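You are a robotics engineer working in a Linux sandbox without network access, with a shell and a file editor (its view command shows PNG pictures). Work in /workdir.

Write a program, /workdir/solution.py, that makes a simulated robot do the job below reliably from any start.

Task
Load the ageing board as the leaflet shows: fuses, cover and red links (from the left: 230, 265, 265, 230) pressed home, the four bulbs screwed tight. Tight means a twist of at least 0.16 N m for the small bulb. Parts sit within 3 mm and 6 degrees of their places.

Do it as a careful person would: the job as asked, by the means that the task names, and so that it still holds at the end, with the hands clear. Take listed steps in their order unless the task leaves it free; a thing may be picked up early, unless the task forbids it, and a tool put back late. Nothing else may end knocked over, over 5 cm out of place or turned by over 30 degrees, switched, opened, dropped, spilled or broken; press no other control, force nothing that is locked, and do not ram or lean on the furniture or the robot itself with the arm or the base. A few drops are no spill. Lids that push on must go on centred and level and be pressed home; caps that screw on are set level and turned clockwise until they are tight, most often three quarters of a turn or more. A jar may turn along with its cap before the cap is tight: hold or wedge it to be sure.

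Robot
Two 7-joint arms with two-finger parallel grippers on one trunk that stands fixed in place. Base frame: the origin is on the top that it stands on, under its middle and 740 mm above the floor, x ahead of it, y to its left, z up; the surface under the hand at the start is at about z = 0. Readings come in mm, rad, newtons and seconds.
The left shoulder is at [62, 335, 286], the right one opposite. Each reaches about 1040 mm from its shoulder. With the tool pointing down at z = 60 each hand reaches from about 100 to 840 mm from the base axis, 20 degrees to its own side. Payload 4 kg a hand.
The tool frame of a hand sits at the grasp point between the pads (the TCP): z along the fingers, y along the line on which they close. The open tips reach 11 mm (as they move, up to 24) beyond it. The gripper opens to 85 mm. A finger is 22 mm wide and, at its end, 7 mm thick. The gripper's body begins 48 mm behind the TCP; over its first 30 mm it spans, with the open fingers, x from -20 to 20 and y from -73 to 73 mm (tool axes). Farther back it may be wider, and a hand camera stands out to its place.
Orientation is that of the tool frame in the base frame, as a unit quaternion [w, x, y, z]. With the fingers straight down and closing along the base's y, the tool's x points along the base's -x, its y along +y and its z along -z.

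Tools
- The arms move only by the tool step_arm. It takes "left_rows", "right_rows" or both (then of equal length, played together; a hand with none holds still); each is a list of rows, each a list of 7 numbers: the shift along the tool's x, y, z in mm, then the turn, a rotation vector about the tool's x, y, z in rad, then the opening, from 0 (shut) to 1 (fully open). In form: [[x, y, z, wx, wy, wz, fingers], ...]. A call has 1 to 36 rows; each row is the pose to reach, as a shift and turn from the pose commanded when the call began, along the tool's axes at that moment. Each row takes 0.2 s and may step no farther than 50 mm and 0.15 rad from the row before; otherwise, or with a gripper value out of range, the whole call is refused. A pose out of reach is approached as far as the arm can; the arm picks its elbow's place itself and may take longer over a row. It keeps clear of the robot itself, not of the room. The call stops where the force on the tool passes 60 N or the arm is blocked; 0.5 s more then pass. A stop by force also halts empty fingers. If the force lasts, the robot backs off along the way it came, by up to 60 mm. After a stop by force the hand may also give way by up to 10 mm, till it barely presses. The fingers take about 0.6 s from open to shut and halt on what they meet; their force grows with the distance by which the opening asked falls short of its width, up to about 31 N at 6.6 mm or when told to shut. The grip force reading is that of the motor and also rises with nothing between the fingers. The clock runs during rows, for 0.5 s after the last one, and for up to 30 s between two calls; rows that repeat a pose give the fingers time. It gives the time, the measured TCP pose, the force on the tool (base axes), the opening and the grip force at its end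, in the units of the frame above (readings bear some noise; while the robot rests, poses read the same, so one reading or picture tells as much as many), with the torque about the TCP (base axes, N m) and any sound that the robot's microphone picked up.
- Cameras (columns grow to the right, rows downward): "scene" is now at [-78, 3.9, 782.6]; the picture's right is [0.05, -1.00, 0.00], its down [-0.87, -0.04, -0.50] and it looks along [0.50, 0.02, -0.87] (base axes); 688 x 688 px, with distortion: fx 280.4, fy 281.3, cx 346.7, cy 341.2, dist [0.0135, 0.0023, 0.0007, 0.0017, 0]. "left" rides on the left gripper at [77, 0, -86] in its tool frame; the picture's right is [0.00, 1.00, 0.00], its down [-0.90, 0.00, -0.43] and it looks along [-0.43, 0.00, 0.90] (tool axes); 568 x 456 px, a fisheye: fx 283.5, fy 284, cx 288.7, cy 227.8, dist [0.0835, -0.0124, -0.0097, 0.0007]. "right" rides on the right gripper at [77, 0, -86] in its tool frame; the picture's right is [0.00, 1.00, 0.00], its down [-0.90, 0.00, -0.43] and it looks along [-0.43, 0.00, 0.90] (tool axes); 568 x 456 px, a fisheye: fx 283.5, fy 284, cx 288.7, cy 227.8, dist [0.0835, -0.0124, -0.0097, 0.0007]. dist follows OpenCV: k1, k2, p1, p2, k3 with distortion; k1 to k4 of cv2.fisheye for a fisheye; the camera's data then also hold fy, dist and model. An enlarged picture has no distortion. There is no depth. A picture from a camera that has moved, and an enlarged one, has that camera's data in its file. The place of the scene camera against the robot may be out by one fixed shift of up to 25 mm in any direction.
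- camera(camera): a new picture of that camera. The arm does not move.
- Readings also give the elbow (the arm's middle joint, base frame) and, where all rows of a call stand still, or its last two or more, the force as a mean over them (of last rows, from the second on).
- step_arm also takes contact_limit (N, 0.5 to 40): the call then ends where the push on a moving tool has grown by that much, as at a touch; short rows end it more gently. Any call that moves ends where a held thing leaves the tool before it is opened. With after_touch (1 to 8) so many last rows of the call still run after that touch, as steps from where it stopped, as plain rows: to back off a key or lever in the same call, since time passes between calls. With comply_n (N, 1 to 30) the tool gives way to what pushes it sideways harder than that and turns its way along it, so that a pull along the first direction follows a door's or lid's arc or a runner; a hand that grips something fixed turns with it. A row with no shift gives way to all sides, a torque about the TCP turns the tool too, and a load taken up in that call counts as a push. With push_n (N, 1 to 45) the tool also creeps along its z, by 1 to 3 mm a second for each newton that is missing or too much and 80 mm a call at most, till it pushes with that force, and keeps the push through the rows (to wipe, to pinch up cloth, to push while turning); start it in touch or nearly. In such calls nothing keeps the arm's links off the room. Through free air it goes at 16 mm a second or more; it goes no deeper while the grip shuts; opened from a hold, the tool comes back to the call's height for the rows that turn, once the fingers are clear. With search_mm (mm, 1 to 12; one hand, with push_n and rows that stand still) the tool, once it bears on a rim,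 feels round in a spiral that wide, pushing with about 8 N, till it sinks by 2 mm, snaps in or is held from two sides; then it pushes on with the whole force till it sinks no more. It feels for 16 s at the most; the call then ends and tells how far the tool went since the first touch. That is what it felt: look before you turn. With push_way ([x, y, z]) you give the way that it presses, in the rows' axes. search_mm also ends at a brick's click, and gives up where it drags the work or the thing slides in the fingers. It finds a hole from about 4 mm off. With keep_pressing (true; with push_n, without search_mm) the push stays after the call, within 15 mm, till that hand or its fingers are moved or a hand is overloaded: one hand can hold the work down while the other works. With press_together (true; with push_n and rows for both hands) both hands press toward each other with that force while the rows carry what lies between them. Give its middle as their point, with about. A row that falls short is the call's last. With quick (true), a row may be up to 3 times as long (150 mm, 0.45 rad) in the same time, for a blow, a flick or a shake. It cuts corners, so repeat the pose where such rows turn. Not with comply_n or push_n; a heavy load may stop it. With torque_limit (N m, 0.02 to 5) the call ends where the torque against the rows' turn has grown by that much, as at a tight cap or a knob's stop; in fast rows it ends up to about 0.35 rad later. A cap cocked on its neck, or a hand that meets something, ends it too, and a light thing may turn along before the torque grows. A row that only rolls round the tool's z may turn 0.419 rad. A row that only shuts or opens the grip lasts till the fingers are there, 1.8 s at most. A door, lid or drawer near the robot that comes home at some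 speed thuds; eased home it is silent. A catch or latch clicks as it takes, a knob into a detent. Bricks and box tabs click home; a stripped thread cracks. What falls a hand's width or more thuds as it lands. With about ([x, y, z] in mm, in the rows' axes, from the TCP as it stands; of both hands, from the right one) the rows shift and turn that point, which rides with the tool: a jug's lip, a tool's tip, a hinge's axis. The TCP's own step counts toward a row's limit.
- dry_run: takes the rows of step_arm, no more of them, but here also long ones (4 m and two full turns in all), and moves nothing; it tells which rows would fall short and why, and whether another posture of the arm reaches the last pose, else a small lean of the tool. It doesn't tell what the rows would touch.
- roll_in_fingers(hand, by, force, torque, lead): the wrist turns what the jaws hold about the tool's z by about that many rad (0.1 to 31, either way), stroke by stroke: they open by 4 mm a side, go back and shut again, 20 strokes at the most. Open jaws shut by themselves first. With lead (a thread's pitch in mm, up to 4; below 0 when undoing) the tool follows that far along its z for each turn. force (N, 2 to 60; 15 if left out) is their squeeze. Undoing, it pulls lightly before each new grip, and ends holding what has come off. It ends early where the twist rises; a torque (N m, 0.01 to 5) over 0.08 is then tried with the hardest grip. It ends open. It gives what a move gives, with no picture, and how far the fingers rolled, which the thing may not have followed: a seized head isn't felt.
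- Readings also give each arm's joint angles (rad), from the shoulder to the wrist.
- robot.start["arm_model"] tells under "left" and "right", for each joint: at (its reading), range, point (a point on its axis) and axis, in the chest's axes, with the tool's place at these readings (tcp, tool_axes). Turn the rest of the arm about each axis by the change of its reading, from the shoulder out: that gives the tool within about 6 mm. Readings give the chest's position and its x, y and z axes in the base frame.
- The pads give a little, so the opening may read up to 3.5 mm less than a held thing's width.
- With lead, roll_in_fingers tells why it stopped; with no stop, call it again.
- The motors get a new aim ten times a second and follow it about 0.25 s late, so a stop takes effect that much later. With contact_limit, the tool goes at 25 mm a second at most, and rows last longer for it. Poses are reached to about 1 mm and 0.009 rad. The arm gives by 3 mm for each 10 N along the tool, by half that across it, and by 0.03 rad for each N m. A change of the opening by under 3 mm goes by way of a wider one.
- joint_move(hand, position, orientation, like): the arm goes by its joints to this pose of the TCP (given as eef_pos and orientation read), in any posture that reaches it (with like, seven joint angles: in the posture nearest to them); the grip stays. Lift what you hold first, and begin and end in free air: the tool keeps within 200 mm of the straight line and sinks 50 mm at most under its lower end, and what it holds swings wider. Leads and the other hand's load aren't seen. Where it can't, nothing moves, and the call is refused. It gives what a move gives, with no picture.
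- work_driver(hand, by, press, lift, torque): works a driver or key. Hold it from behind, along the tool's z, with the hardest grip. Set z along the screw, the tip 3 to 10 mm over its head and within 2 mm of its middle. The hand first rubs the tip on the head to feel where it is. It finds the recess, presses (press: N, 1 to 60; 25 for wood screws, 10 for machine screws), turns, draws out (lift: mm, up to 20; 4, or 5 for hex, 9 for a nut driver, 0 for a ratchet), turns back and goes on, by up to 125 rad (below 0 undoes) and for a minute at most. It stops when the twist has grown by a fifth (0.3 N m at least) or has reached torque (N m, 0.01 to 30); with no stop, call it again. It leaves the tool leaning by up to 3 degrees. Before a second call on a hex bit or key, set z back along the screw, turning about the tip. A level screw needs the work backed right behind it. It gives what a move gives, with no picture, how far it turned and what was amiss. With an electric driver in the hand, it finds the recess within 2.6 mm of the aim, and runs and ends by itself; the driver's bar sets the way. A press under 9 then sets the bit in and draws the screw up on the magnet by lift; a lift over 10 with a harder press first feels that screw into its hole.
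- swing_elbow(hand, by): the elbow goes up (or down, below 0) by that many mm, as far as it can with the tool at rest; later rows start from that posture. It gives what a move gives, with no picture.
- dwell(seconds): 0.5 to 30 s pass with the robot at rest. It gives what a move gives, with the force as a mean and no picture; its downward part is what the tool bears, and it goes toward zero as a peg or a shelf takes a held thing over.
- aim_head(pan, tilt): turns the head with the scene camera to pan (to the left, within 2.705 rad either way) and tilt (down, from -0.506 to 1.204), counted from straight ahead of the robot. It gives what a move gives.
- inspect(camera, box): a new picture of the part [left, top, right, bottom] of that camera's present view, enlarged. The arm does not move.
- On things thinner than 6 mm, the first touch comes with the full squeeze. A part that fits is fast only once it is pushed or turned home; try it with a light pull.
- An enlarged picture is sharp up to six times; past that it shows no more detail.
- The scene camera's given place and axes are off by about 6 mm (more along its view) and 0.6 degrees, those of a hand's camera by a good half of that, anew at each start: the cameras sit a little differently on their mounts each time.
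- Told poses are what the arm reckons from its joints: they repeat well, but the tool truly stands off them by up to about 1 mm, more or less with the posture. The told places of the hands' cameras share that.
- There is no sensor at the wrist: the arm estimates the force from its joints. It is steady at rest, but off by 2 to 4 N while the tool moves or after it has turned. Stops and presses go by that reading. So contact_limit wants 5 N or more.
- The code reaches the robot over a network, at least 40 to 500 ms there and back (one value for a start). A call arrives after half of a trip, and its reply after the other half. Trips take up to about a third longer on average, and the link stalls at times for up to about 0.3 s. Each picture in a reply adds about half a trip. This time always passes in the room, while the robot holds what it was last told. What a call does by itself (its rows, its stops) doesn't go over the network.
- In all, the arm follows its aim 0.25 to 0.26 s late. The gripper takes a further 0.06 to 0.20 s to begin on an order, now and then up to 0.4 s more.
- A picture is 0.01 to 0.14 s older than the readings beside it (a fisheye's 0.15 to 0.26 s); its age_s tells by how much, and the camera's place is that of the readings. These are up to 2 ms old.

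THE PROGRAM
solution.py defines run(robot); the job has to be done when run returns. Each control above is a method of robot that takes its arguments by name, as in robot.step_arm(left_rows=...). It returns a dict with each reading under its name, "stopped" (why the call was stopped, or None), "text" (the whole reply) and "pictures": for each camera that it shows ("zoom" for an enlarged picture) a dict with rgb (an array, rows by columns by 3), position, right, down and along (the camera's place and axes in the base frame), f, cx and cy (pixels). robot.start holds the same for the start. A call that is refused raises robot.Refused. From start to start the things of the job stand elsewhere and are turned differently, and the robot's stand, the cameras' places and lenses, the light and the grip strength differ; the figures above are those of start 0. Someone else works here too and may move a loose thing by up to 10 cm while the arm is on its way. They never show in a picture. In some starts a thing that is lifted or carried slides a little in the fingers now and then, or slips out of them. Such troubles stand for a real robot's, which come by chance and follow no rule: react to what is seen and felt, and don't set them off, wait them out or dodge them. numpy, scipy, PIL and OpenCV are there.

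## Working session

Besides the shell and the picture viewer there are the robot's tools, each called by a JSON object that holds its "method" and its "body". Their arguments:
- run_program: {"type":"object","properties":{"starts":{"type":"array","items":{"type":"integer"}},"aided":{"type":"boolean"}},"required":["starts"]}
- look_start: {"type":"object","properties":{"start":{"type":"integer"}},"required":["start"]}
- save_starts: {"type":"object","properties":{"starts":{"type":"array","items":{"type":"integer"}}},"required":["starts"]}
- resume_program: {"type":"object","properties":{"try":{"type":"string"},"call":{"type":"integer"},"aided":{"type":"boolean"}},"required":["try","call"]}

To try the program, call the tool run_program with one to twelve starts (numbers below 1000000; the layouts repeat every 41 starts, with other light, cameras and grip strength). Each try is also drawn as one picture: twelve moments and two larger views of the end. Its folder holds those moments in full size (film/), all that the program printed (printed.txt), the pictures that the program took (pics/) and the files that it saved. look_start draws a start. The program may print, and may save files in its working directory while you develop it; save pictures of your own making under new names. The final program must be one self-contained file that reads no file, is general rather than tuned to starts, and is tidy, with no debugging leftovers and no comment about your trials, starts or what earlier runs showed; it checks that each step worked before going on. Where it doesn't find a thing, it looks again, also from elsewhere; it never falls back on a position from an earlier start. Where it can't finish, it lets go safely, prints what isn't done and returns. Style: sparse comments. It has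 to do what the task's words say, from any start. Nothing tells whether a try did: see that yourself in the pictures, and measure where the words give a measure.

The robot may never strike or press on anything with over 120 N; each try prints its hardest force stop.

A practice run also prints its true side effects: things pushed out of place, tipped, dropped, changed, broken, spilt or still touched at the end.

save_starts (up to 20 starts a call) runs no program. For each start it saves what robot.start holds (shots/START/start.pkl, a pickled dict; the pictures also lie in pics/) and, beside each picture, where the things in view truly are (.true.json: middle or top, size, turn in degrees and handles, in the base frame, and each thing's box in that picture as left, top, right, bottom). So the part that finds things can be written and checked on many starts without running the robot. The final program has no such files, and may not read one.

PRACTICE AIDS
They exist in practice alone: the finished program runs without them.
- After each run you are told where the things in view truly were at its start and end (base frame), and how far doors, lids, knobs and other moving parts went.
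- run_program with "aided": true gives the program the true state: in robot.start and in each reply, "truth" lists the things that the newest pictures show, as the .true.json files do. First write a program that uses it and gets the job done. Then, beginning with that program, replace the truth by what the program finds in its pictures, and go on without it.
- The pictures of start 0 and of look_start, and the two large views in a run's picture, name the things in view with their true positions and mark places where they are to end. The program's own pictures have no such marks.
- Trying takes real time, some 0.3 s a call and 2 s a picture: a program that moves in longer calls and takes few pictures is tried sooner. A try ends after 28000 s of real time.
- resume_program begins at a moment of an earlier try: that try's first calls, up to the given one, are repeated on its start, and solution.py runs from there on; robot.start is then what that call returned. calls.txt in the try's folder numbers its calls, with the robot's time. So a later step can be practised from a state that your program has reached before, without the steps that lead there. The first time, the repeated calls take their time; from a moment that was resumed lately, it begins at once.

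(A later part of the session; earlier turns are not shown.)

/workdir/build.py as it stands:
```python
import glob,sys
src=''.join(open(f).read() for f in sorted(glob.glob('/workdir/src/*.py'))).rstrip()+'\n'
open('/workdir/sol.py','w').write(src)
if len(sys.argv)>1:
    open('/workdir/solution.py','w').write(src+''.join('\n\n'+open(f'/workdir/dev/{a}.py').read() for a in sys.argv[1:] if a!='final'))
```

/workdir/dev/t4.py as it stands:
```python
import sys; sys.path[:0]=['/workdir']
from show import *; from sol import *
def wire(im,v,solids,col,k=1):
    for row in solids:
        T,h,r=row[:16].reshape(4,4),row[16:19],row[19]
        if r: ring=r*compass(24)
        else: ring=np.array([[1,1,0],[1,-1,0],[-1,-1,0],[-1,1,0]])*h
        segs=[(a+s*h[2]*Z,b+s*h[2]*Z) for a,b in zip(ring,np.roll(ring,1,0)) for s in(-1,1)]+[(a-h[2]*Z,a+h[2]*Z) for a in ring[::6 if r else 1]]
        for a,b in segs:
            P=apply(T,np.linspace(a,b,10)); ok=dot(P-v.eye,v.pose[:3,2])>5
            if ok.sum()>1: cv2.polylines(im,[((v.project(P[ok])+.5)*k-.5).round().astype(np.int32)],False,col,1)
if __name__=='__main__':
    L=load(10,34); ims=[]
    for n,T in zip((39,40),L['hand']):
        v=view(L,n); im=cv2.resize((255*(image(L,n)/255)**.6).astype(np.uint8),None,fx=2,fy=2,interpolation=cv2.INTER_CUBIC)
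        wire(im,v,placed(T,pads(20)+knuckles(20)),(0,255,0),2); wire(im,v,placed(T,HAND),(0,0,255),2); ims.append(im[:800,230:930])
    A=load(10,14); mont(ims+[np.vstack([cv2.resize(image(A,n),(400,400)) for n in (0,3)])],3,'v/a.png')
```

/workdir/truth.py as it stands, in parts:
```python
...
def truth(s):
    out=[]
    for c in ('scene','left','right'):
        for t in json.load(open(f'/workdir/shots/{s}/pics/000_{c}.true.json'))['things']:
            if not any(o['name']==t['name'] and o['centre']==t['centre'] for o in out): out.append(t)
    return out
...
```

```bash
cd /workdir && cat src/f_arm.py src/g_bench.py
```

```text
# ---------------------------------------------------------------- arms

UPPER_ARM, FOREARM, WRIST = 420.8, 314.3, 309.5
WIDE = 85.3


def cheapest(costs, extra, limit=240, batch=16):
    """Index and amount of the lowest costs + extra(indices), with as few calls of extra as may be."""
    order, best = np.argsort(costs)[:limit], (None, np.inf)
    for first in range(0, len(order), batch):
        some = order[first:first + batch]
        some = some[costs[some] < best[1]]
        if not len(some):
            break
        totals = costs[some] + extra(some)
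        if totals.min() < best[1]:
            best = some[totals.argmin()], totals.min()
    return best


def barred(condition):
    return np.where(condition, np.inf, 0)


def angle_between(A, B):
    return np.arccos(np.clip(((A[..., :3, :3] * B[..., :3, :3]).sum((-1, -2)) - 1) / 2, -1, 1))


@functools.lru_cache(None)
def hand_skin(gap):
    """Points on the hand, and the room that each is to keep."""
    groups = [(skin(pads(gap), 4.5), 0), (skin(knuckles(gap), 9), 1), (skin(HAND, 24), 8)]
    return np.vstack([points for points, _ in groups]), np.concatenate([[room] * len(points) for points, room in groups])


class Robot:
    """The robot's controls, with its latest readings."""

    def __init__(self, robot):
        self.robot, self.start, self.readings = robot, robot.start, dict(robot.start)

    def call(self, control, **arguments):
        try:
            reply = getattr(self.robot, control)(**arguments)
        except self.robot.Refused as refusal:
            raise Setback(f"{control} was refused: {refusal}")
        self.readings.update(reply)
        return reply

    def picture(self, camera, wide=None, target=None, span=None):
        """A new picture: the whole view, or span mm around a target of the view wide."""
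        if target is None:
            return self.call("camera", camera=camera)["pictures"][camera]
        half = int(np.clip(span / 2 / wide.grain(target), 50, 200))
        u, v = np.clip(wide.project(target), half, wide.size - half).astype(int).tolist()
        return self.call("inspect", camera=camera, box=[u - half, v - half, u + half, v + half])["pictures"]["zoom"]


class Arm:
    def __init__(self, robot, name):
        self.robot, self.name, self.side = robot, name, 1 if name == "left" else -1
        joints = robot.start["arm_model"][name]["point"]
        self.shoulder = np.add(robot.start["chest position"], [*joints[0][:2], joints[1][2]])
        self.lens = robot.start["pictures"][name]
        self.mount, self.mount_error = inv(self.pose) @ told_pose(self.lens), np.zeros(6)
        self.calibrated, self.opening, self.balks = False, WIDE, []

    def reading(self, what):
        return self.robot.readings[f"{self.name}_{what}"]

    @property
    def pose(self):
        return frame(Rotation.from_quat(np.roll(self.reading("orientation"), -1)).as_matrix(), self.reading("eef_pos"))

    @property
    def gap(self):
        return self.reading("finger_gap")

    def polar(self, T):
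        """Bearing and radius of the wrist about the base, height of the TCP, lean (two numbers) and spin."""
        wrist = pos(T) - WRIST * T[..., :3, 2] - self.shoulder
        bearing = np.arctan2(wrist[..., 1], wrist[..., 0])
        own = turn(Z, -bearing) @ T
        lean = swing(-Z, own[..., :3, 2])
        upright = inv(lean) @ own
        return np.stack([bearing, norm(wrist[..., :2]), pos(T)[..., 2], *turn_of(lean).T[:2],
                         np.arctan2(upright[..., 1, 0], upright[..., 0, 0])], -1)

    def from_polar(self, c):
        bearing, radius, height, a, b, spin = np.asarray(c, float).T
        T = turn(Z, bearing) @ turn(np.stack([a, b, 0 * a], -1)) @ turn(Z, spin + np.pi) @ DOWN
        T[..., :3, 3] = self.shoulder + radius[..., None] * heading(bearing) + WRIST * T[..., :3, 2]
        T[..., 2, 3] = height
        return T

    @property
    def polar_now(self):
        c, roll = self.polar(self.pose), -self.side * self.reading("joint angles")[6]
        if abs(c[5]) > 2.5:
            c[5] = roll + wrap(c[5] - roll)
        return c

    def posture(self, T):
        """Elbow and wrist for tool poses, with the elbow high."""
        wrist = pos(T) - WRIST * T[..., :3, 2]
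        way, span = unit(wrist - self.shoulder), norm(wrist - self.shoulder)[..., None]
        along = np.clip((UPPER_ARM ** 2 - FOREARM ** 2 + span ** 2) / (2 * span), 0, UPPER_ARM)
        return self.shoulder + along * way + np.sqrt(UPPER_ARM ** 2 - along ** 2) * unit(Z - way * way[..., 2:]), wrist

    def strain(self, T):
        """How awkward tool poses are for the arm; infinite out of reach."""
        elbow, wrist = self.posture(T)
        bearing, _, _, a, b, spin = self.polar(T).T
        span, fore, tool = norm(wrist - self.shoulder), unit(wrist - elbow), T[..., :3, 2]
        bend = np.arccos(np.clip(dot(fore, tool), -1, 1))
        across = np.cross(Z, heading(bearing))
        hinge = np.cross(fore, tool)
        back = dot(hinge, across)
        hinge = hinge + 0.35 * across
        roll = np.arctan2(dot(hinge, T[..., :3, 0]), -dot(hinge, T[..., :3, 1]))
        roll = np.maximum(abs(spin), abs(roll) * (back > -0.2))
        forward = dot(elbow - self.shoulder, heading(bearing)) / UPPER_ARM
        cost = (3 * ramp(span, 310, 255) + 2 * ramp(span, 640, 715) + 2 * ramp(roll, 1.2, 2.3) ** 2 + ramp(bend, 1.5, 1.9)
                + 2 * ramp(back, 0.1, -0.3) + 1.5 * np.hypot(a, b) + 2 * ramp(-self.side * bearing, 1.2, 2) + 3 * ramp(forward, 0.3, 0.03))
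        cost = cost + barred((span < 255) | (span > 715) | (forward < 0.03) | (roll > 2.3) | (bend > 1.9) | (abs(bearing) > 2.5))
        return cost + sum(5 * ((norm(pos(T) - pos(balk)) < 50) & (angle_between(T, balk) < 0.25)) for balk in self.balks)

    def effort(self, T):
        change = abs(self.polar(T) - self.polar_now)
        return np.maximum(change[..., 3:].sum(-1), norm(pos(T) - pos(self.pose)) / 330)

    def column(self):
        x, y, z = self.shoulder
        return [post(x, y, 48, 0, z - 70), post(x, y, 72, z - 70, z + 50)]

    def limbs(self):
        elbow, wrist = np.array(self.reading("elbow")), apply(self.pose, -WRIST * Z)
        return [rod(self.shoulder, elbow, 62), rod(elbow, wrist, 55), *placed(self.pose, HAND), *self.fingers()]

    def fingers(self):
        gap = min(self.gap, WIDE)
        return placed(self.pose, pads(gap) + knuckles(gap) + HAND[:1])

    def room(self, T, gap, solids, load=(), far=25):
        """For tool poses, the least spare room between solids and the hand, its load or the forearm."""
        points, kept = hand_skin(round(gap))
        room = (distance(apply(T, points), solids, far + 8) - kept).min(-1)
        if len(load):
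            room = np.minimum(room, distance(apply(T, load), solids, far).min(-1))
        forearm = np.linspace(*self.posture(T), 8, axis=-2)
        return np.minimum(room, distance(forearm, solids, far + 65).min(-1) - 65)

    def rows(self, poses):
        steps = inv(self.pose) @ poses
        return np.c_[pos(steps), turn_of(steps), np.full(len(steps), min(self.opening / WIDE, 1))].tolist()

    def send(self, rows, **options):
        reply = self.robot.call("step_arm", **{f"{self.name}_rows": rows}, **options)
        if "left the tool" in (reply["stopped"] or ""):
            raise Setback("it slipped out of the fingers")
        return reply

    def follow(self, poses, **options):
        """Moves through close-set poses, with a soft start and end. Gives the last reply."""
        length = np.r_[0, np.cumsum(np.maximum(norm(np.diff(pos(poses), axis=0)) / 44, angle_between(poses[1:], poses[:-1]) / 0.135))]
        count = int(length[-1]) + 3
        pace = np.minimum(1, np.minimum(np.arange(count) + 1, count - np.arange(count)) / 3 + 0.01)
        left = poses[np.minimum(np.searchsorted(length, np.cumsum(pace) / pace.sum() * length[-1]), len(poses) - 1)]
        left[-1] = poses[-1]
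        while True:
            count = min(36, (np.maximum.accumulate(angle_between(left, self.pose)) < 2.7).sum())
            reply = self.send(self.rows(left[:count]), **options)
            if not reply["stopped"] and (norm(pos(left[count - 1]) - pos(self.pose)) > 12 or angle_between(left[count - 1], self.pose) > 0.06):
                self.balks.append(poses[-1])
                raise Setback("the arm fell short")
            left = left[count:]
            if reply["stopped"] or not len(left):
                return reply

    def glide(self, goal, **options):
        """Moves in a straight line. Gives why it was stopped, if it was."""
        step, share = inv(self.pose) @ goal, np.linspace(0, 1, 400)[:, None]
        return self.follow(self.pose @ shift(share * pos(step)) @ turn(share * turn_of(step)), **options)["stopped"]

    def settle(self, goal):
        for _ in range(2):
            if norm(pos(goal) - pos(self.pose)) > 0.3 or angle_between(goal, self.pose) > 0.005:
                self.glide(goal)

    def travel(self, goal, solids, load=()):
        """Moves round the base to a goal, on the lowest way that clears the solids."""
        start, end, ways = self.polar_now, self.polar(goal), []
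        heights = 0, 110, 150, 190, 240, 300, 360, 420, 480
        for height, step, radius, upright in itertools.product(heights, (150, 500), (None, 340, 450), (False, True)):
            corners = np.array([start, start, start, end, end, end])
            corners[1:5, 2] = np.maximum(corners[1:5, 2], np.minimum(height, [step, height, height, step]))
            if radius:
                corners[2:4, 1] = radius
            if upright:
                corners[2:4, 3:5] = 0
            ways.append(corners)

        def poses(corners, count):
            return self.from_polar(np.linspace(corners[:-1], corners[1:], count, axis=1).reshape(-1, 6))

        def crowding(indices):
            way = poses(ways[indices[0]], 60)
            gone = np.r_[0, np.cumsum(norm(np.diff(pos(way), axis=0)) + 120 * angle_between(way[1:], way[:-1]))]
            some = np.unique(gone // 18, return_index=True)[1]
            wanted = np.minimum(20, np.minimum(ends[0] + 0.25 * gone, ends[1] + 0.25 * (gone[-1] - gone)) - 3)
            return np.array([60 * max((wanted[some] - self.room(way[some], self.gap, solids, load)).max(), 0)])

        ends = self.room(np.array([self.pose, goal]), self.gap, solids, load)
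        lengths = norm(np.diff(ways, axis=1) * [400, 1, 1, 300, 300, 300]).sum(1)
        lengths += 60 * np.minimum(self.strain(self.from_polar(np.vstack(ways))), 12).reshape(-1, 6).sum(1)
        index, cost = cheapest(lengths, crowding, batch=1)
        if cost - lengths[index] > 60 * 20:
            self.balks.append(goal)
            raise Setback("there is no clear way")
        stopped = self.follow(poses(ways[index], 1500))["stopped"]
        if stopped:
            self.balks.append(goal)
            raise Setback(stopped)
        sag = self.posture(self.pose)[0][2] - self.reading("elbow")[2]
        if sag > 50:
            self.robot.call("swing_elbow", hand=self.name, by=sag)

    def grip(self, opening):
        if opening != self.opening:
            self.opening = opening
            self.send(self.rows(self.pose[None]))

    def press(self, force, **options):
        """Pushes straight down with a force."""
        way = (-self.pose[2, :3]).tolist()
        return self.send(self.rows(self.pose[None]) * 6, push_n=force, push_way=way, **options)

    def camera(self, tool, error=None):
        return tool @ self.mount @ twist(self.mount_error if error is None else error)

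    def look(self, target=None, span=None):
        time.sleep(0.5)  # pictures lag behind the readings
        picture = self.robot.picture(self.name, View(self.lens, self.camera(self.pose)), target, span)
        tool = frame((told_pose(picture) @ inv(self.mount))[:3, :3], pos(self.pose))
        return View(picture, self.camera(tool), self.fingers(), tool)


# ---------------------------------------------------------------- the bench

LEANS = np.vstack([np.eye(4)[None], *[turn(compass(8), a * DEG) for a in (15, 30, 45)]])
POSTURES = (LEANS[:, None] @ turn(Z, np.arange(16) * np.pi / 8) @ DOWN).reshape(-1, 4, 4)
SIGHTS = unit([[a, b, 1] for a in (0, -0.22, -0.45) for b in (-0.4, 0, 0.4)])


class Bench:
    """What is known of the bench, and the looking that finds it out."""

    def __init__(self, robot):
        self.robot = robot
        self.arms = [Arm(robot, "left"), Arm(robot, "right")]
        self.rig, self.leaflet, self.scene_error = None, None, np.eye(4)
        self.loose, self.seated = [], {}

    def fixtures(self):
        solids = [*MAST, *self.arms[0].column(), *self.arms[1].column()]
        for pose, shape in ((self.rig, RIG + SURROUNDS), (self.leaflet, LEAFLET)):
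            if pose is not None:
                solids.extend(placed(pose, shape))
        return solids

    def solids(self, arm=None, but=None):
        parts = [s for part in [*self.loose, *self.seated.values()] if part is not but for s in part.solids]
        return self.fixtures() + parts + [s for other in self.arms if arm and other is not arm for s in other.limbs()]

    def park(self, arm):
        rest = arm.from_polar([2.1 * arm.side, 450, 370, 0, 0, 0])
        if norm(pos(rest) - pos(arm.pose)) > 20:
            arm.travel(rest, self.solids(arm))

    def take_turn(self, arm):
        """Clears the bench for one arm, and makes its camera fit to measure with."""
        self.park(next(other for other in self.arms if other is not arm))
        if not arm.calibrated:
            self.calibrate(arm)

    def scene(self, target=None, span=None):
        lens = self.robot.start["pictures"]["scene"]
        picture = self.robot.picture("scene", View(lens, self.scene_error @ told_pose(lens)), target, span)
        return View(picture, self.scene_error @ told_pose(picture), [s for arm in self.arms for s in arm.limbs()])

    def viewpoint(self, arm, target, away, solids, earlier=(), slant=0.38, spin=None):
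        """The best tool pose from which the camera sees a target, from another side than in the earlier views."""
        sights = rotate(POSTURES, SIGHTS)
        places = target - away * sights - rotate(POSTURES, pos(arm.mount))[:, None]
        poses, sights = frame(POSTURES[:, None, :3, :3], places).reshape(-1, 4, 4), sights.reshape(-1, 3)
        ring = target + 12 * compass(8) + 3 * Z

        def hindrance(some):
            room = arm.room(poses[some], arm.gap, solids)
            return barred(room < 8) + ramp(room, 25, 8) + [8 * hidden(ring, target - away * sights[k], solids).mean() for k in some]

        costs = arm.strain(poses) + 0.5 * arm.effort(poses) + 4 * abs(norm(sights[:, :2]) - slant)
        costs += sum(12 * np.maximum(0.72 - norm(sights - unit(target - view.eye)), 0) for view in earlier)
        if spin is not None:
            costs += 6 * abs(arm.polar(poses)[:, 5] - spin)
        index, _ = cheapest(costs, hindrance, limit=640)
        if index is None:
            raise Setback("the camera cannot be brought there")
        return poses[index]

    def calibrate(self, arm):
        """Finds the rig's pose and the camera's true place on the hand from three views."""
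        spots = apply(self.rig, [[0, y, 45] for y in (-200, -100, 0, 60)])
        target = spots[(abs(norm(spots - arm.shoulder) - 520) + [150, 50, 0, 20]).argmin()]
        views, rigs = [], []
        for spin in (-1.4, 0, 1.4):
            solids = self.solids(arm) + [*placed(self.rig, box(-300, 300, -500, 600, 0, 95))]
            arm.travel(self.viewpoint(arm, target, 250, solids, views, spin=spin * arm.side), solids)
            view = arm.look(target, 300)
            rig, agree = sight_rig(view, rigs[-1] if rigs else self.rig, self.fixtures()[:7])
            if agree > 0.4:
                views, rigs, self.rig = views + [view], rigs + [rig], level(rig)
        if len(views) < 2:
            raise Setback("the board is not seen by the hand's camera")
        self.rig, arm.mount_error = align(arm, views, rigs)
        arm.calibrated = True

    def orient(self):
        """Finds the rig and the leaflet, and ties the scene camera to the arms."""
        self.arms[0].glide(shift((370 - pos(self.arms[0].pose)[2]) * Z) @ self.arms[0].pose)
        self.park(self.arms[0])
        wide = self.scene()
        for guess in rig_guesses(wide, self.fixtures())[:8]:
            seen, agree = sight_rig(self.scene(apply(guess, -80 * Y), 620), guess, self.fixtures())
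            if agree > 0.55:
                break
        else:
            raise Setback("the board is not seen")
        self.rig, self.leaflet = level(seen), find_leaflet(wide, seen, self.fixtures())[0]
        self.take_turn(min(self.arms, key=lambda arm: norm(apply(self.rig, -280 * Y) - arm.shoulder)))
        self.scene_error = self.rig @ inv(seen) @ self.scene_error
        self.leaflet = level(self.rig @ inv(seen) @ self.leaflet)
```

```bash
cd /workdir; cat dev/log.py dev/tour.py dev/t5.py dev/t6.py show.py truth.py; ls; ls dev
```

```text
import pickle, time, traceback
np.set_printoptions(suppress=True, precision=2, linewidth=200)
LOG = dict(calls=[], views=[], notes=[], truth=[])
def note(*a):
    LOG['notes'].append(f"[{len(LOG['calls'])} v{len(LOG['views'])-1}] " + ' '.join(str(x) for x in a))
_call = Robot.call
def call(self, control, **k):
    r = _call(self, control, **k)
    LOG['calls'].append(dict(name=control, args={a: (len(b), b[-1]) if 'rows' in a else b for a, b in k.items()},
        r={a: b for a, b in r.items() if a not in ('pictures', 'text')}, cpu=time.process_time(), wall=time.time()))
    if control == 'roll_in_fingers' or 'search_mm' in k: LOG['calls'][-1]['text'] = r['text']
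    if control == 'swing_elbow': note('SWING', k)
    return r
Robot.call = call
def logged(f):
    def g(self, *a, **k):
        v = f(self, *a, **k); v.n = len(LOG['views'])
        LOG['views'].append(dict(picture={a: b for a, b in v.picture.items() if a != 'rgb'}, jpg=cv2.imencode('.jpg', v.picture['rgb'], [1, 97, cv2.IMWRITE_JPEG_SAMPLING_FACTOR, 0x111111])[1],
            pose=v.pose, screens=v.screens, tool=v.tool, call=len(LOG['calls']), cam=getattr(self, 'name', 'scene')))
        return v
    return g
Arm.look = logged(Arm.look); Bench.scene = logged(Bench.scene)
def spy(name, show):
    f = globals()[name]
    def g(*a, **k):
        r = f(*a, **k); note(name, show(r)); return r
    globals()[name] = g
def six(T): return np.r_[pos(T), turn_of(T) / DEG].round(1).tolist()
spy('sight_rig', lambda r: (six(r[0]), round(float(r[1]), 2)))
spy('align', lambda r: (six(r[0]), (r[1] * [1, 1, 1, 1e3, 1e3, 1e3]).round(1).tolist())); spy('find_leaflet', lambda r: (six(r[0]), r[1]))
def guarded(main):
    def run(robot):
        t = time.time(); LOG['start'] = {a: b for a, b in robot.start.items() if a != 'pictures'}
        try: main(robot)
        except Exception: note('CRASH', traceback.format_exc()[-700:])
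        note('wall', round(time.time() - t), 'cpu', round(time.process_time()))
        pickle.dump(LOG, open('out.pkl', 'wb')); open('notes.txt', 'w').write('\n'.join(LOG['notes']) + '\n')
    return run
def tour(robot):
    b = Bench(Robot(robot)); b.orient(); LOG['sets'] = []
    for arm in b.arms: b.park(arm)
    LOG['sets'].append(('scene', [b.scene(apply(b.rig, [0, y, 0]), 560).n for y in (-300, 50, 400)]))
    LOG['rig'], LOG['leaflet'] = b.rig, b.leaflet
    T = [t for t in robot.start['truth'] if any(w in t['name'] for w in ('fuse', 'link', 'bulb'))]
    for t in T:
        c = t['centre']; h = t['size']
        class P: solids = [solid(shift(c) @ turn(Z, t['yaw'] * DEG), np.array(h) / 2)]
        b.loose.append(P)
    def which(c): return min(b.arms, key=lambda a: abs(norm((c - a.shoulder)[:2]) - 380))
    for arm in b.arms[::-1]:
        for y in (-280, 330):
            c = apply(b.rig, [0, y, 0])
            if which(c) is arm:
                b.take_turn(arm); s = b.solids(arm)
                arm.travel(b.viewpoint(arm, c + 100 * Z, 270, s, slant=0), s); LOG['sets'].append(('wide', [arm.look().n]))
        for t, P in zip(T, b.loose):
            c = np.array(t['centre'], float) + (13 * Z if 'cover' in t['name'] else 0)
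            if which(c) is not arm: continue
            try:
                b.take_turn(arm); s = b.solids(arm, P); vs = []
                for k in range(2):
                    def liking(p, sg):
                        cost = 4 * abs(norm(sg[:, :2]) - 0.38)
                        return cost + sum(12 * np.maximum(0.75 - norm(sg - unit(c - v.eye)), 0) for v in vs)
                    arm.travel(b.viewpoint(arm, c, 210, s, vs), b.solids(arm)); vs.append(arm.look(c, 170))
                LOG['sets'].append((t['name'], [v.n for v in vs], t))
            except Setback as e: note('SETBACK', t['name'], c, e)
run = guarded(tour)
import os; os.environ['OMP_NUM_THREADS']=os.environ['OPENBLAS_NUM_THREADS']='1'
import sys,time; sys.path[:0]=['/workdir','/workdir/dev']
from show import *; from sol import *; from truth import start
from t4 import wire
cv2.setNumThreads(1)
class R: start=start(2)
def kind_of(n): return Cover if 'cover' in n else Fuse if 'fuse' in n else Link if 'link' in n else Bulb if 'bulb' in n else None
MID={Fuse:0,Cover:-13,Link:-7,Bulb:-18.5}
def mid(p): return apply(p.pose,MID[p.kind]*Z)
def draw(L,v,parts,label):
    im=image(L,v.n,label)
    for p in parts:
        for u in v.project(outline(p.kind.outline,p.pose[None],v.eye)[1]): cv2.circle(im,tuple(u.round().astype(int).tolist()),2,(255,0,255),-1)
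        if p.kind is Link: wire(im,v,p.solids[1:],(255,255,0))
    return im
def one(a):
    L=load(*a.split(':')); b=Bench(Robot(R)); b.rig,b.leaflet=L['rig'],L['leaflet']; out=[]; ims=[]; st=[]
    T=[t for t in L['start']['truth'] if kind_of(t['name'])]; found=set()
    for e in L['sets']:
        if (len(e)>2)!=(MODE=='close'): continue
        if len(e)>2 and ONLY and ONLY not in e[0]: continue
        for vs in ([[view(L,n) for n in e[1]]] if len(e)>2 else [[view(L,n)] for n in e[1]]):
            t0=time.time(); bad=False
            if len(e)>2: want=lambda p: norm((p-e[2]['centre'])[:2])<75
            else: want=lambda p: (abs(apply(inv(b.rig),p)[:2]-[0,20])<[380,560]).all()
            P=detect(vs,(Link,Fuse,Cover,Bulb),b.fixtures(),want); dt=time.time()-t0; hit=False
            for p in P:
                t=min((t for t in T if kind_of(t['name']) is p.kind),key=lambda t:norm(mid(p)-t['centre'])); d=mid(p)-t['centre']
                if norm(d)>(3 if len(e)>2 else 25): out.append(f"{a} v{vs[0].n} FALSE {p.kind.name} {p.agree:.2f} {d.round()}"); bad=True
                elif len(e)==2: found.add(T.index(t)); st.append((p.kind.name,*d,p.agree,dt))
                elif t==e[2]: hit=True; st.append((p.kind.name,*d,p.agree,dt))
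            if len(e)>2 and not hit: out.append(f"{a} v{vs[0].n} MISS {e[0]} {e[2]['centre']}"); bad=True
            if bad: ims+=[draw(L,v,P,f'{a} {v.n}') for v in vs]
    if MODE!='close': out+=[f"{a} MISS {t['name']} {t['centre']}" for i,t in enumerate(T) if i not in found]
    return out,ims,st
if __name__=='__main__':
    import multiprocessing as mp
    MODE,_,ONLY=sys.argv[1].partition(':'); rs=mp.Pool(2).map(one,sys.argv[2:],1)
    print('\n'.join(sum((r[0] for r in rs),[])[:40])); ims=sum((r[1] for r in rs),[]); st=sum((r[2] for r in rs),[])
    for k in sorted({s[0] for s in st}):
        A=np.array([s[1:] for s in st if s[0]==k]); print(k,len(A),'mean',A.mean(0),'sd',A[:,:3].std(0),'agree',np.sort(A[:,3])[:5])
    if ims: mont(ims[:18],6,'v/a.png',330)
from t5 import *
from scipy.optimize import least_squares
G={'holes':np.vstack([disc(BAR_X,y+d,46,2.3,-LIGHT,8) for y in CHANNELS for d in(-19,0,19)]),
 'trayholes':np.vstack([disc(x,y+d,21,2.4,-LIGHT,8) for x in(-70,-20) for y in(-312,-248) for d in(-9.5,9.5)]),
 'sock':np.vstack([disc(SOCKET_X,y,61,15.6,YELLOW-LIGHT/2,20) for y in CHANNELS])}
for n,s,r,t in(('board',BOARD,1.5,LIGHT),('strip',STRIP,.5,-LIGHT),('bar',BAR,0,-LIGHT),('tray',TRAY,.5,LIGHT)): G[n]=block_outline(pos(s[:16].reshape(4,4)),s[16:19],r,t,10)
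C={n:(e[:,0].min(0)+e[:,0].max(0))/2 for n,e in G.items()}
def basis(n,P):
    o=np.ones(len(P))[:,None]
    if n in('holes','trayholes','sock'):
        i=norm(P[:,None]-G[n][:,0]).argmin(1); return np.stack([o*X,o*Y,o*Z,G[n][i,2],0*o*X],2)
    d=P-C[n]; h=abs(G[n][:,0]-C[n]).max(0)
    return np.stack([o*X,o*Y,(d[:,2:]>0)*Z,np.sign(d[:,:1])*X,np.sign(d[:,1:2])*Y],2)
res=[]
for a in sys.argv[1:]:
    L=load(*a.split(':')); b=Bench(Robot(R)); b.rig,b.leaflet=L['rig'],L['leaflet']; J=[];r=[];W=[]
    for n,d in enumerate(L['views'][:39]):
        if d['cam']=='scene': continue
        v=view(L,n); last=[q for q in L['views'] if q['cam']==d['cam']][-1]; v.pose=v.tool@inv(last['tool'])@last['pose']; rig,_=fit(RIG_OUTLINE,b.rig,[v],(2,1.5),(1,1,1,.003,.003,.003),b.fixtures()); items=[(k,name,e,b.rig,rig) for k,(name,e) in enumerate(G.items())]
        for k,name,e,T0,T in items:
            P,pl,w=match(e,T,v,1.5,b.fixtures())
            if not len(P): continue
            N=rotate(v.pose,pl); Q=apply(T0,P); j=np.zeros((len(P),35+12+3)); j[:,5*k:5*k+5]=np.einsum('ni,nik->nk',N,basis(name,P))
            o=35+6*(d['cam']=='left'); j[:,o:o+3]=-pl; j[:,o+3:o+6]=-np.cross(apply(inv(v.pose),Q),pl)/1000; j[:,47:49]=N[:,:2]; j[:,49]=np.cross(P,N)[:,2]/1000
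            J.append(j); r.append(dot(Q-v.eye,N)); W.append(w/(v.grain(Q.mean(0))+.2)**2)
    J,r,W=np.vstack(J),np.concatenate(r),np.concatenate(W); x=np.zeros(50); pr=np.full(50,.01); pr[[0,1,2]]=1e6
    for s in(1,.7,.5,.4,.3,.3): w=W/(1+((r+J@x)/s)**2)**1.5; x=np.linalg.solve(J.T*w@J+np.diag(pr),-J.T@(w*r))
    zs=[]
    for e in L['sets']:
        if len(e)>2 and e[2]['centre'][2] in(5,):
            vs=[view(L,n) for n in e[1]]
            for v in vs: o=35+6*(L['views'][v.n]['cam']=='left'); v.pose=v.pose@twist(x[o:o+6]*[1,1,1,1e-3,1e-3,1e-3])
            zs.append(pos(measure(Fuse,shift(e[2]['centre'])@turn(Z,(e[2]['yaw']+90)*DEG),vs,[]).pose)[2])
    print(a,x[35:].round(1),np.median(abs(r+J@x)).round(2),np.round(zs,1)); res.append(x[:35].reshape(7,5))
for n,m,s in zip(G,np.median(res,0),np.std(res,0)): print(n,m,s)
import sys,pickle,glob,cv2,numpy as np
from mont import mont
np.set_printoptions(suppress=True,precision=2,linewidth=220)
def load(run,start='*'): return pickle.load(open(sorted(glob.glob(f'/workdir/runs/{int(run):03d}_start{start}'))[0]+'/out.pkl','rb'))
def view(L,n):
    import sol
    d=L['views'][n]; v=sol.View(dict(d['picture'],rgb=cv2.imdecode(d['jpg'],1)),d['pose'],d['screens'],d['tool']); v.n=n; return v
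def image(L,n,label=None):
    im=cv2.imdecode(L['views'][n]['jpg'],1)[:,:,::-1].copy(); cv2.putText(im,label or str(n),(5,24),0,.8,(0,255,255),2); return im
def calls(L,a=0,b=9999):
    for i,c in list(enumerate(L['calls'],1))[max(a-1,0):b]:
        r=c['r']; k=c['args']
        if 'time_s' not in r: print(i,c['name'],k); continue
        h='left' if 'left_rows' in k or k.get('hand')=='left' else 'right'
        ex={a:b for a,b in r.items() if not a.startswith(('left_','right_','chest','head ','left joints','right joints')) and a not in('truth','time_s') and b}
        print(i,h[0],r['time_s'],k.get(h+'_rows',[c['name']])[0],{a:b for a,b in k.items() if 'rows' not in a and a not in('hand','push_way')} or '',r[h+'_eef_pos'],'q',np.round(r[h+'_joint angles'],1).tolist(),'ez',round(r[h+'_elbow'][2]),'F',np.round(r[h+'_contact_force']).astype(int).tolist(),'g',r[h+'_finger_gap'],str(ex or '')[:230])
if __name__=='__main__':
    L=load(*sys.argv[1].split(':'))
    if sys.argv[2]=='c': calls(L,*map(int,sys.argv[3:]))
    else: mont([image(L,int(n)) for n in sys.argv[4:]],int(sys.argv[2]),'/workdir/v/a.png',int(sys.argv[3]))
import json, pickle, numpy as np
def truth(s):
    out=[]
    for c in ('scene','left','right'):
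        for t in json.load(open(f'/workdir/shots/{s}/pics/000_{c}.true.json'))['things']:
            if not any(o['name']==t['name'] and o['centre']==t['centre'] for o in out): out.append(t)
    return out
def start(s): return pickle.load(open(f'/workdir/shots/{s}/start.pkl','rb'))
build.py
dev
mont.py
pics
runs
shots
show.py
sol.py
solution.py
src
start0
truth.py
v
geo0.py
lib0.py
log.py
m1.py
m2.py
m3.py
m4.py
m5.py
m6.py
m7.py
t1.py
t2.py
t3.py
t4.py
t5.py
t6.py
tour.py
```

```bash
cd /workdir && python3 build.py && time python3 dev/t5.py close 9:2 9:20 10:24 10:25 10:31 10:34 11:12 11:6 11:26 11:32 11:38
```

```text
9:2 v25 FALSE link 0.91 [ 2. -1. -5.]
9:2 v25 MISS red link plug [149.0, -222.0, 19.0]
9:2 v29 FALSE link 0.85 [5. 1. 8.]
9:2 v29 MISS red link plug [133.0, -149.0, 19.0]
9:2 v35 MISS small bulb [332.0, 260.0, 49.0]
9:20 v31 MISS small bulb [198.0, 290.0, 49.0]
9:20 v33 MISS small bulb [282.0, 290.0, 49.0]
10:24 v37 FALSE cover 0.90 [-1. -1. -3.]
10:24 v37 MISS clear fuse cover [366.0, 647.0, 20.0]
10:25 v33 MISS small bulb [247.0, 290.0, 49.0]
10:31 v31 MISS small bulb [248.0, 290.0, 49.0]
10:31 v33 MISS small bulb [332.0, 290.0, 49.0]
10:34 v23 MISS small bulb [198.0, 240.0, 49.0]
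10:34 v35 MISS small bulb [251.0, 136.0, 30.0]
11:12 v9 FALSE fuse 0.74 [-0.  1. -3.]
11:12 v9 FALSE fuse 0.68 [-1.  0. -3.]
11:12 v9 MISS cartridge fuse [309.0, -310.0, 11.0]
11:12 v23 MISS small bulb [198.0, 240.0, 49.0]
11:12 v35 MISS small bulb [282.0, 240.0, 49.0]
11:6 v19 FALSE fuse 0.76 [ 0.  1. -3.]
11:6 v19 MISS cartridge fuse [293.0, 216.0, 11.0]
11:6 v33 MISS small bulb [282.0, 840.0, 49.0]
11:6 v35 MISS small bulb [282.0, 760.0, 49.0]
11:26 v13 FALSE link 0.81 [ 1. -2. -5.]
11:26 v15 FALSE fuse 0.81 [ 0. -1. -3.]
11:26 v15 MISS cartridge fuse [452.0, -361.0, 5.0]
11:32 v15 FALSE fuse 0.85 [-1.  0. -4.]
11:32 v15 MISS cartridge fuse [492.0, -258.0, 5.0]
11:32 v17 FALSE link 0.75 [7. 6. 3.]
11:32 v17 MISS red link plug [252.0, -229.0, 10.0]
11:32 v27 FALSE link 0.90 [-3. -1. -1.]
11:32 v27 MISS red link plug [140.0, -342.0, 19.0]
11:38 v29 MISS small bulb [248.0, 690.0, 49.0]
11:38 v35 FALSE bulb 0.99 [-1.  0. -3.]
11:38 v37 FALSE cover 0.95 [-0. -0. -4.]
11:38 v37 MISS clear fuse cover [417.0, 800.0, 20.0]
bulb 31 mean [-0.06 -0.07 -1.31  0.85  2.77] sd [0.64 0.69 0.64] agree [0.75 0.76 0.77 0.79 0.8 ]
cover 9 mean [ 0.25 -0.1  -0.49  1.    0.43] sd [0.59 0.37 0.53] agree [0.97 0.99 1.   1.   1.  ]
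fuse 40 mean [-0.18  0.   -1.43  0.87  2.83] sd [0.55 0.62 0.63] agree [0.72 0.74 0.76 0.78 0.79]
link 40 mean [-0.4  -0.23 -1.02  0.95  1.74] sd [0.64 0.71 0.85] agree [0.61 0.7  0.72 0.77 0.84]
real	3m10.617s
user	5m59.546s
sys	0m2.518s
```

View /workdir/start0/pics/000_scene.png

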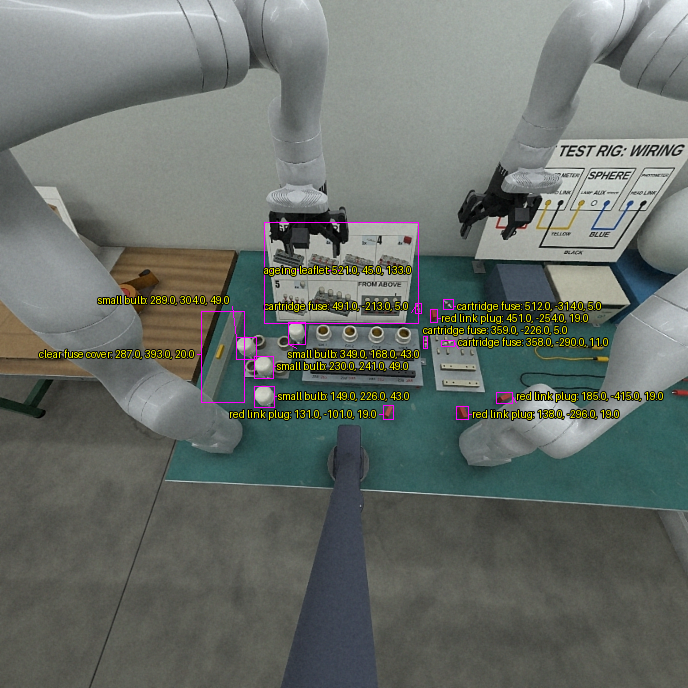

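View /workdir/v/a.png

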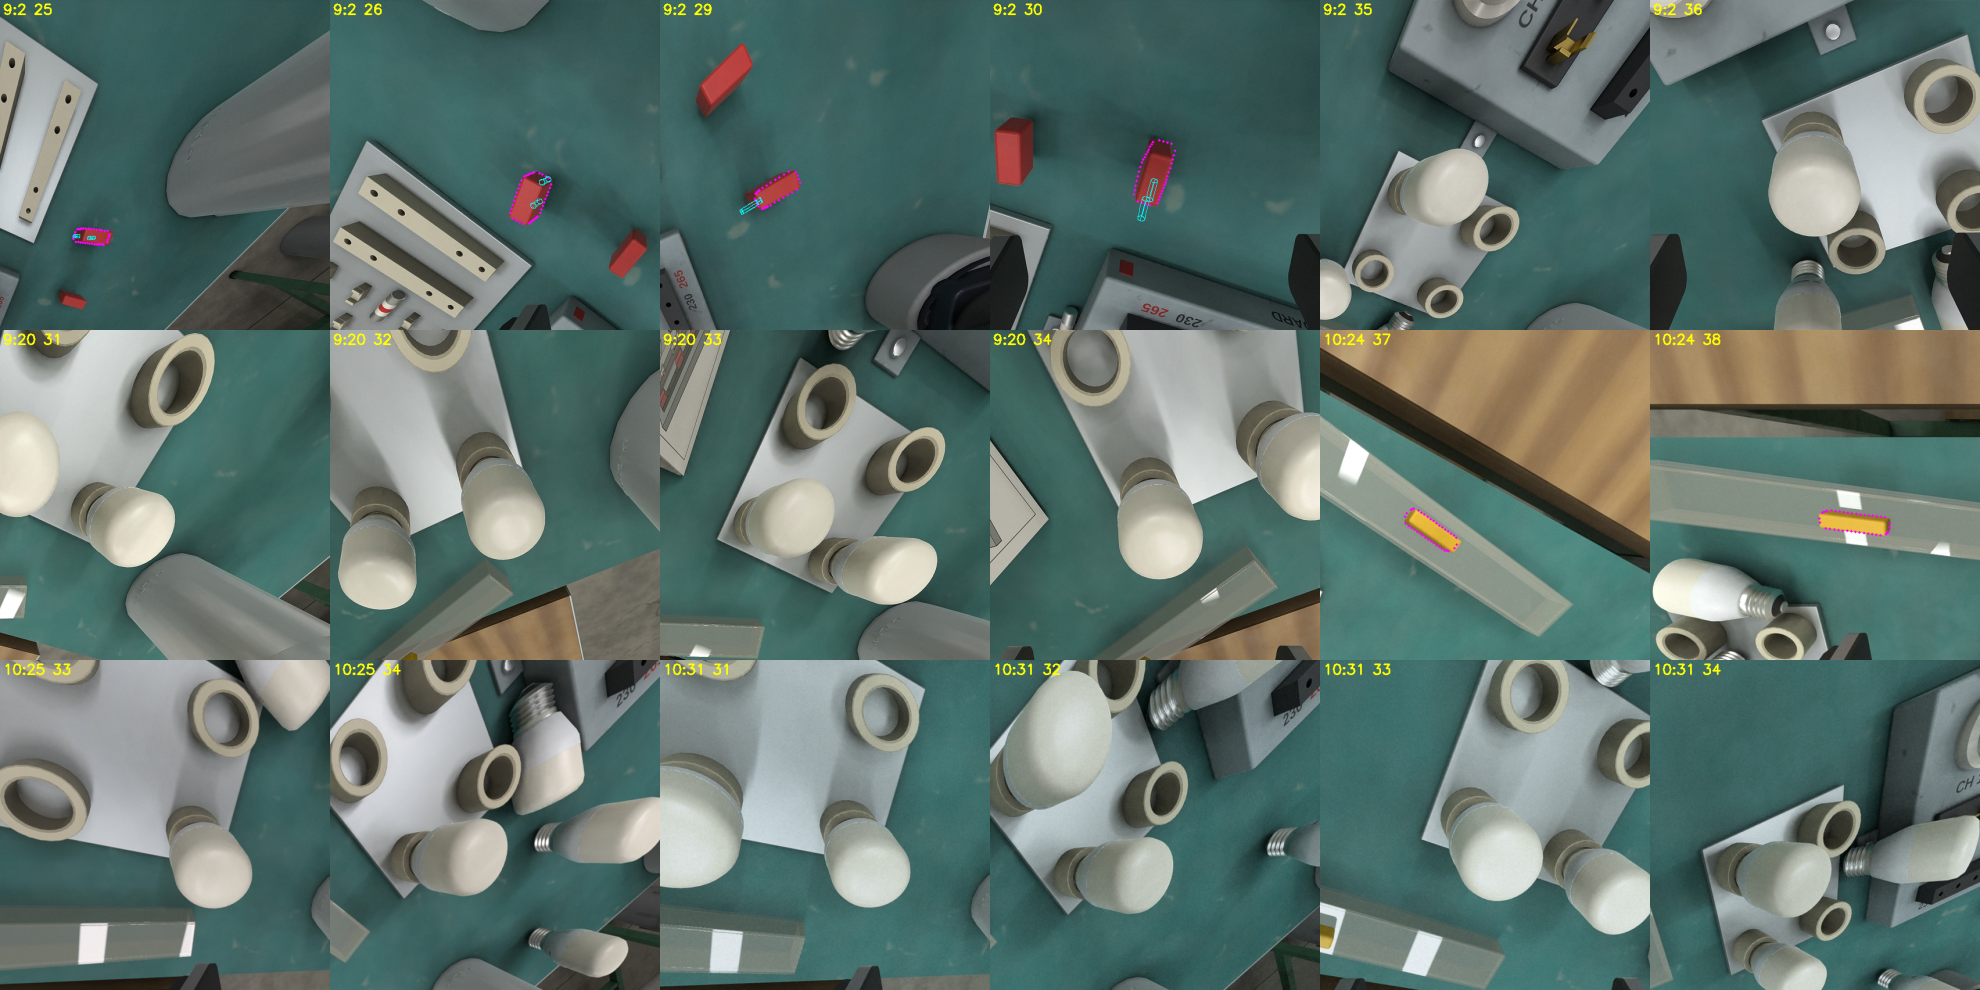

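```bash
cd /workdir && python3 -c "
from truth import *
for t in truth(2): print({k:v for k,v in t.items() if k!='box'})
"; ls runs | head -50; cat runs/007*/printed.txt | head -30; ls runs/007*
```

```text
{'name': 'cartridge fuse', 'centre': [288.0, -156.0, 10.0], 'size': [38.0, 10.0, 10.0], 'yaw': 5.0, 'tilt': 43, 'foot_top_z': [-2.0, 21.0]}
{'name': 'cartridge fuse', 'centre': [325.0, -259.0, 11.0], 'size': [38.0, 10.0, 10.0], 'yaw': -6.0, 'tilt': 0, 'foot_top_z': [6.0, 16.0]}
{'name': 'cartridge fuse', 'centre': [427.0, -132.0, 5.0], 'size': [38.0, 10.0, 10.0], 'yaw': -128.0, 'tilt': 128, 'foot_top_z': [-2.0, 12.0]}
{'name': 'cartridge fuse', 'centre': [433.0, -293.0, 5.0], 'size': [38.0, 10.0, 10.0], 'yaw': 131.0, 'tilt': 175, 'foot_top_z': [0.0, 11.0]}
{'name': 'red link plug', 'centre': [149.0, -222.0, 19.0], 'size': [30.0, 13.0, 38.0], 'yaw': 15.0, 'tilt': 0, 'foot_top_z': [0.0, 38.0]}
{'name': 'red link plug', 'centre': [444.0, -271.0, 19.0], 'size': [30.0, 13.0, 38.0], 'yaw': -30.0, 'tilt': 0, 'foot_top_z': [0.0, 38.0]}
{'name': 'red link plug', 'centre': [414.0, 17.0, 19.0], 'size': [30.0, 13.0, 38.0], 'yaw': 47.0, 'tilt': 0, 'foot_top_z': [0.0, 38.0]}
{'name': 'red link plug', 'centre': [133.0, -149.0, 19.0], 'size': [30.0, 13.0, 38.0], 'yaw': -173.0, 'tilt': 0, 'foot_top_z': [0.0, 38.0]}
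{'name': 'small bulb', 'centre': [272.0, 410.0, 23.0], 'size': [45.0, 45.0, 85.0], 'yaw': 180.0, 'tilt': 90, 'foot_top_z': [-9.0, 55.0]}
{'name': 'small bulb', 'centre': [62.0, 138.0, 43.0], 'size': [45.0, 45.0, 85.0], 'yaw': -2.0, 'tilt': 0, 'foot_top_z': [0.0, 85.0]}
{'name': 'small bulb', 'centre': [378.0, 361.0, 43.0], 'size': [45.0, 45.0, 85.0], 'yaw': -21.0, 'tilt': 0, 'foot_top_z': [0.0, 85.0]}
{'name': 'small bulb', 'centre': [332.0, 260.0, 49.0], 'size': [45.0, 45.0, 85.0], 'yaw': 60.0, 'tilt': 0, 'foot_top_z': [6.0, 91.0]}
{'name': 'clear fuse cover', 'centre': [461.0, 439.0, 20.0], 'size': [306.0, 38.0, 40.0], 'yaw': -1.0, 'tilt': 0, 'foot_top_z': [0.0, 40.0]}
{'name': 'ageing leaflet', 'centre': [605.0, -41.0, 133.0], 'size': [420.0, 193.0, 265.0], 'yaw': -94.0, 'tilt': 0, 'foot_top_z': [0.0, 265.0]}
004_start2
005_start2
006_start2
006_start43
007_start2
008_start2
009_start12
009_start14
009_start2
009_start20
010_start12
010_start14
010_start16
010_start19
010_start24
010_start25
010_start26
010_start31
010_start32
010_start34
010_start38
010_start6
011_start12
011_start14
011_start26
011_start32
011_start38
011_start6
6 {'contact_limit': 8} p [427.3, -132.0, 24.6] F [-0.1, -1.2, 1.9] gap 16.8 0.0
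7 {} p [427.3, -132.2, 24.9] F [-0.3, -0.9, 2.0] gap 9.9 31.6
   truth [294.0, -101.0, 65.0] -90.0 128 
STOP stopped in row 7 (right hand): the force on the tool changed by as much as was asked; the commanded pose now lies on the row's line, as far along as the tool got {'stopped in row 7 (right hand)': "the force on the tool changed by as much as was asked; the commanded pose now lies on the row's line, as far along as the tool got"}
12 {'contact_limit': 6} p [294.8, -99.9, 75.7] F [-1.1, -0.7, 1.8] gap 9.9 31.8
   truth [295.0, -101.0, 56.0] -90.0 128 
   truth [295.0, -101.0, 52.0] -90.0 120 
17 {} p [294.8, -100.3, 90.1] F [-1.5, 0.9, 1.5] gap 0.0 25.5
STOP stopped in row 9 (right hand): the force on the tool changed by as much as was asked; the commanded pose now lies on the row's line, as far along as the tool got {'stopped in row 9 (right hand)': "the force on the tool changed by as much as was asked; the commanded pose now lies on the row's line, as far along as the tool got"}
18 {'contact_limit': 6} p [295.3, -99.6, 78.5] F [-1.5, 0.0, 0.0] gap 0.0 26.1
   truth [295.0, -100.0, 50.0] -90.0 110 
STOP None {'heard': 'snap'}
19 {'push_n': 10} p [295.4, -99.8, 75.4] F [-1.1, -0.9, 8.1] gap 0.0 21.7
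   truth [295.0, -101.0, 47.0] -90.0 108 
20 {'push_n': 20} p [295.7, -99.7, 73.7] F [-3.3, -1.8, 21.0] gap 0.0 21.5
   truth [295.0, -100.0, 46.0] -90.0 107 
21 {'push_n': 30} p [295.7, -99.6, 73.7] F [-3.7, -3.6, 28.7] gap 0.0 21.7
   truth [295.0, -100.0, 46.0] -90.0 106 
STOP stopped in row 1 (right hand): the force on the tool changed by as much as was asked; the commanded pose now lies on the row's line, as far along as the tool got {'stopped in row 1 (right hand)': "the force on the tool changed by as much as was asked; the commanded pose now lies on the row's line, as far along as the tool got"}
26 {'contact_limit': 8} p [324.4, -258.1, 36.1] F [-2.4, 1.7, 0.8] gap 16.8 0.1
27 {} p [324.9, -258.1, 36.5] F [-1.2, 2.7, 1.0] gap 8.0 31.9
   truth [295.0, -20.0, 51.0] 90.0 30 
STOP stopped in row 1 (right hand): the held thing left the tool; the commanded pose is now the measured one {'stopped in row 1 (right hand)': 'the held thing left the tool; the commanded pose is now the measured one'}
32 {'contact_limit': 6} p [294.7, -20.4, 84.4] F [0.1, -0.2, 0.6] gap 0.0 26.2
   truth [295.0, -20.0, 51.0] 90.0 30 
STOP None {'heard': 'snap'}
33 {'push_n': 20} p [295.4, -19.7, 74.2] F [-2.7, -3.7, 19.3] gap 0.0 21.7
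   truth [295.0, -19.0, 46.0] 90.0 37 
   truth [295.0, -19.0, 46.0] 90.0 36 
38 {} p [294.4, -21.0, 81.8] F [0.1, 0.8, 1.1] gap 0.0 26.0
calls.txt
film
film.png
out.pkl
pics
printed.txt
solution.py
```

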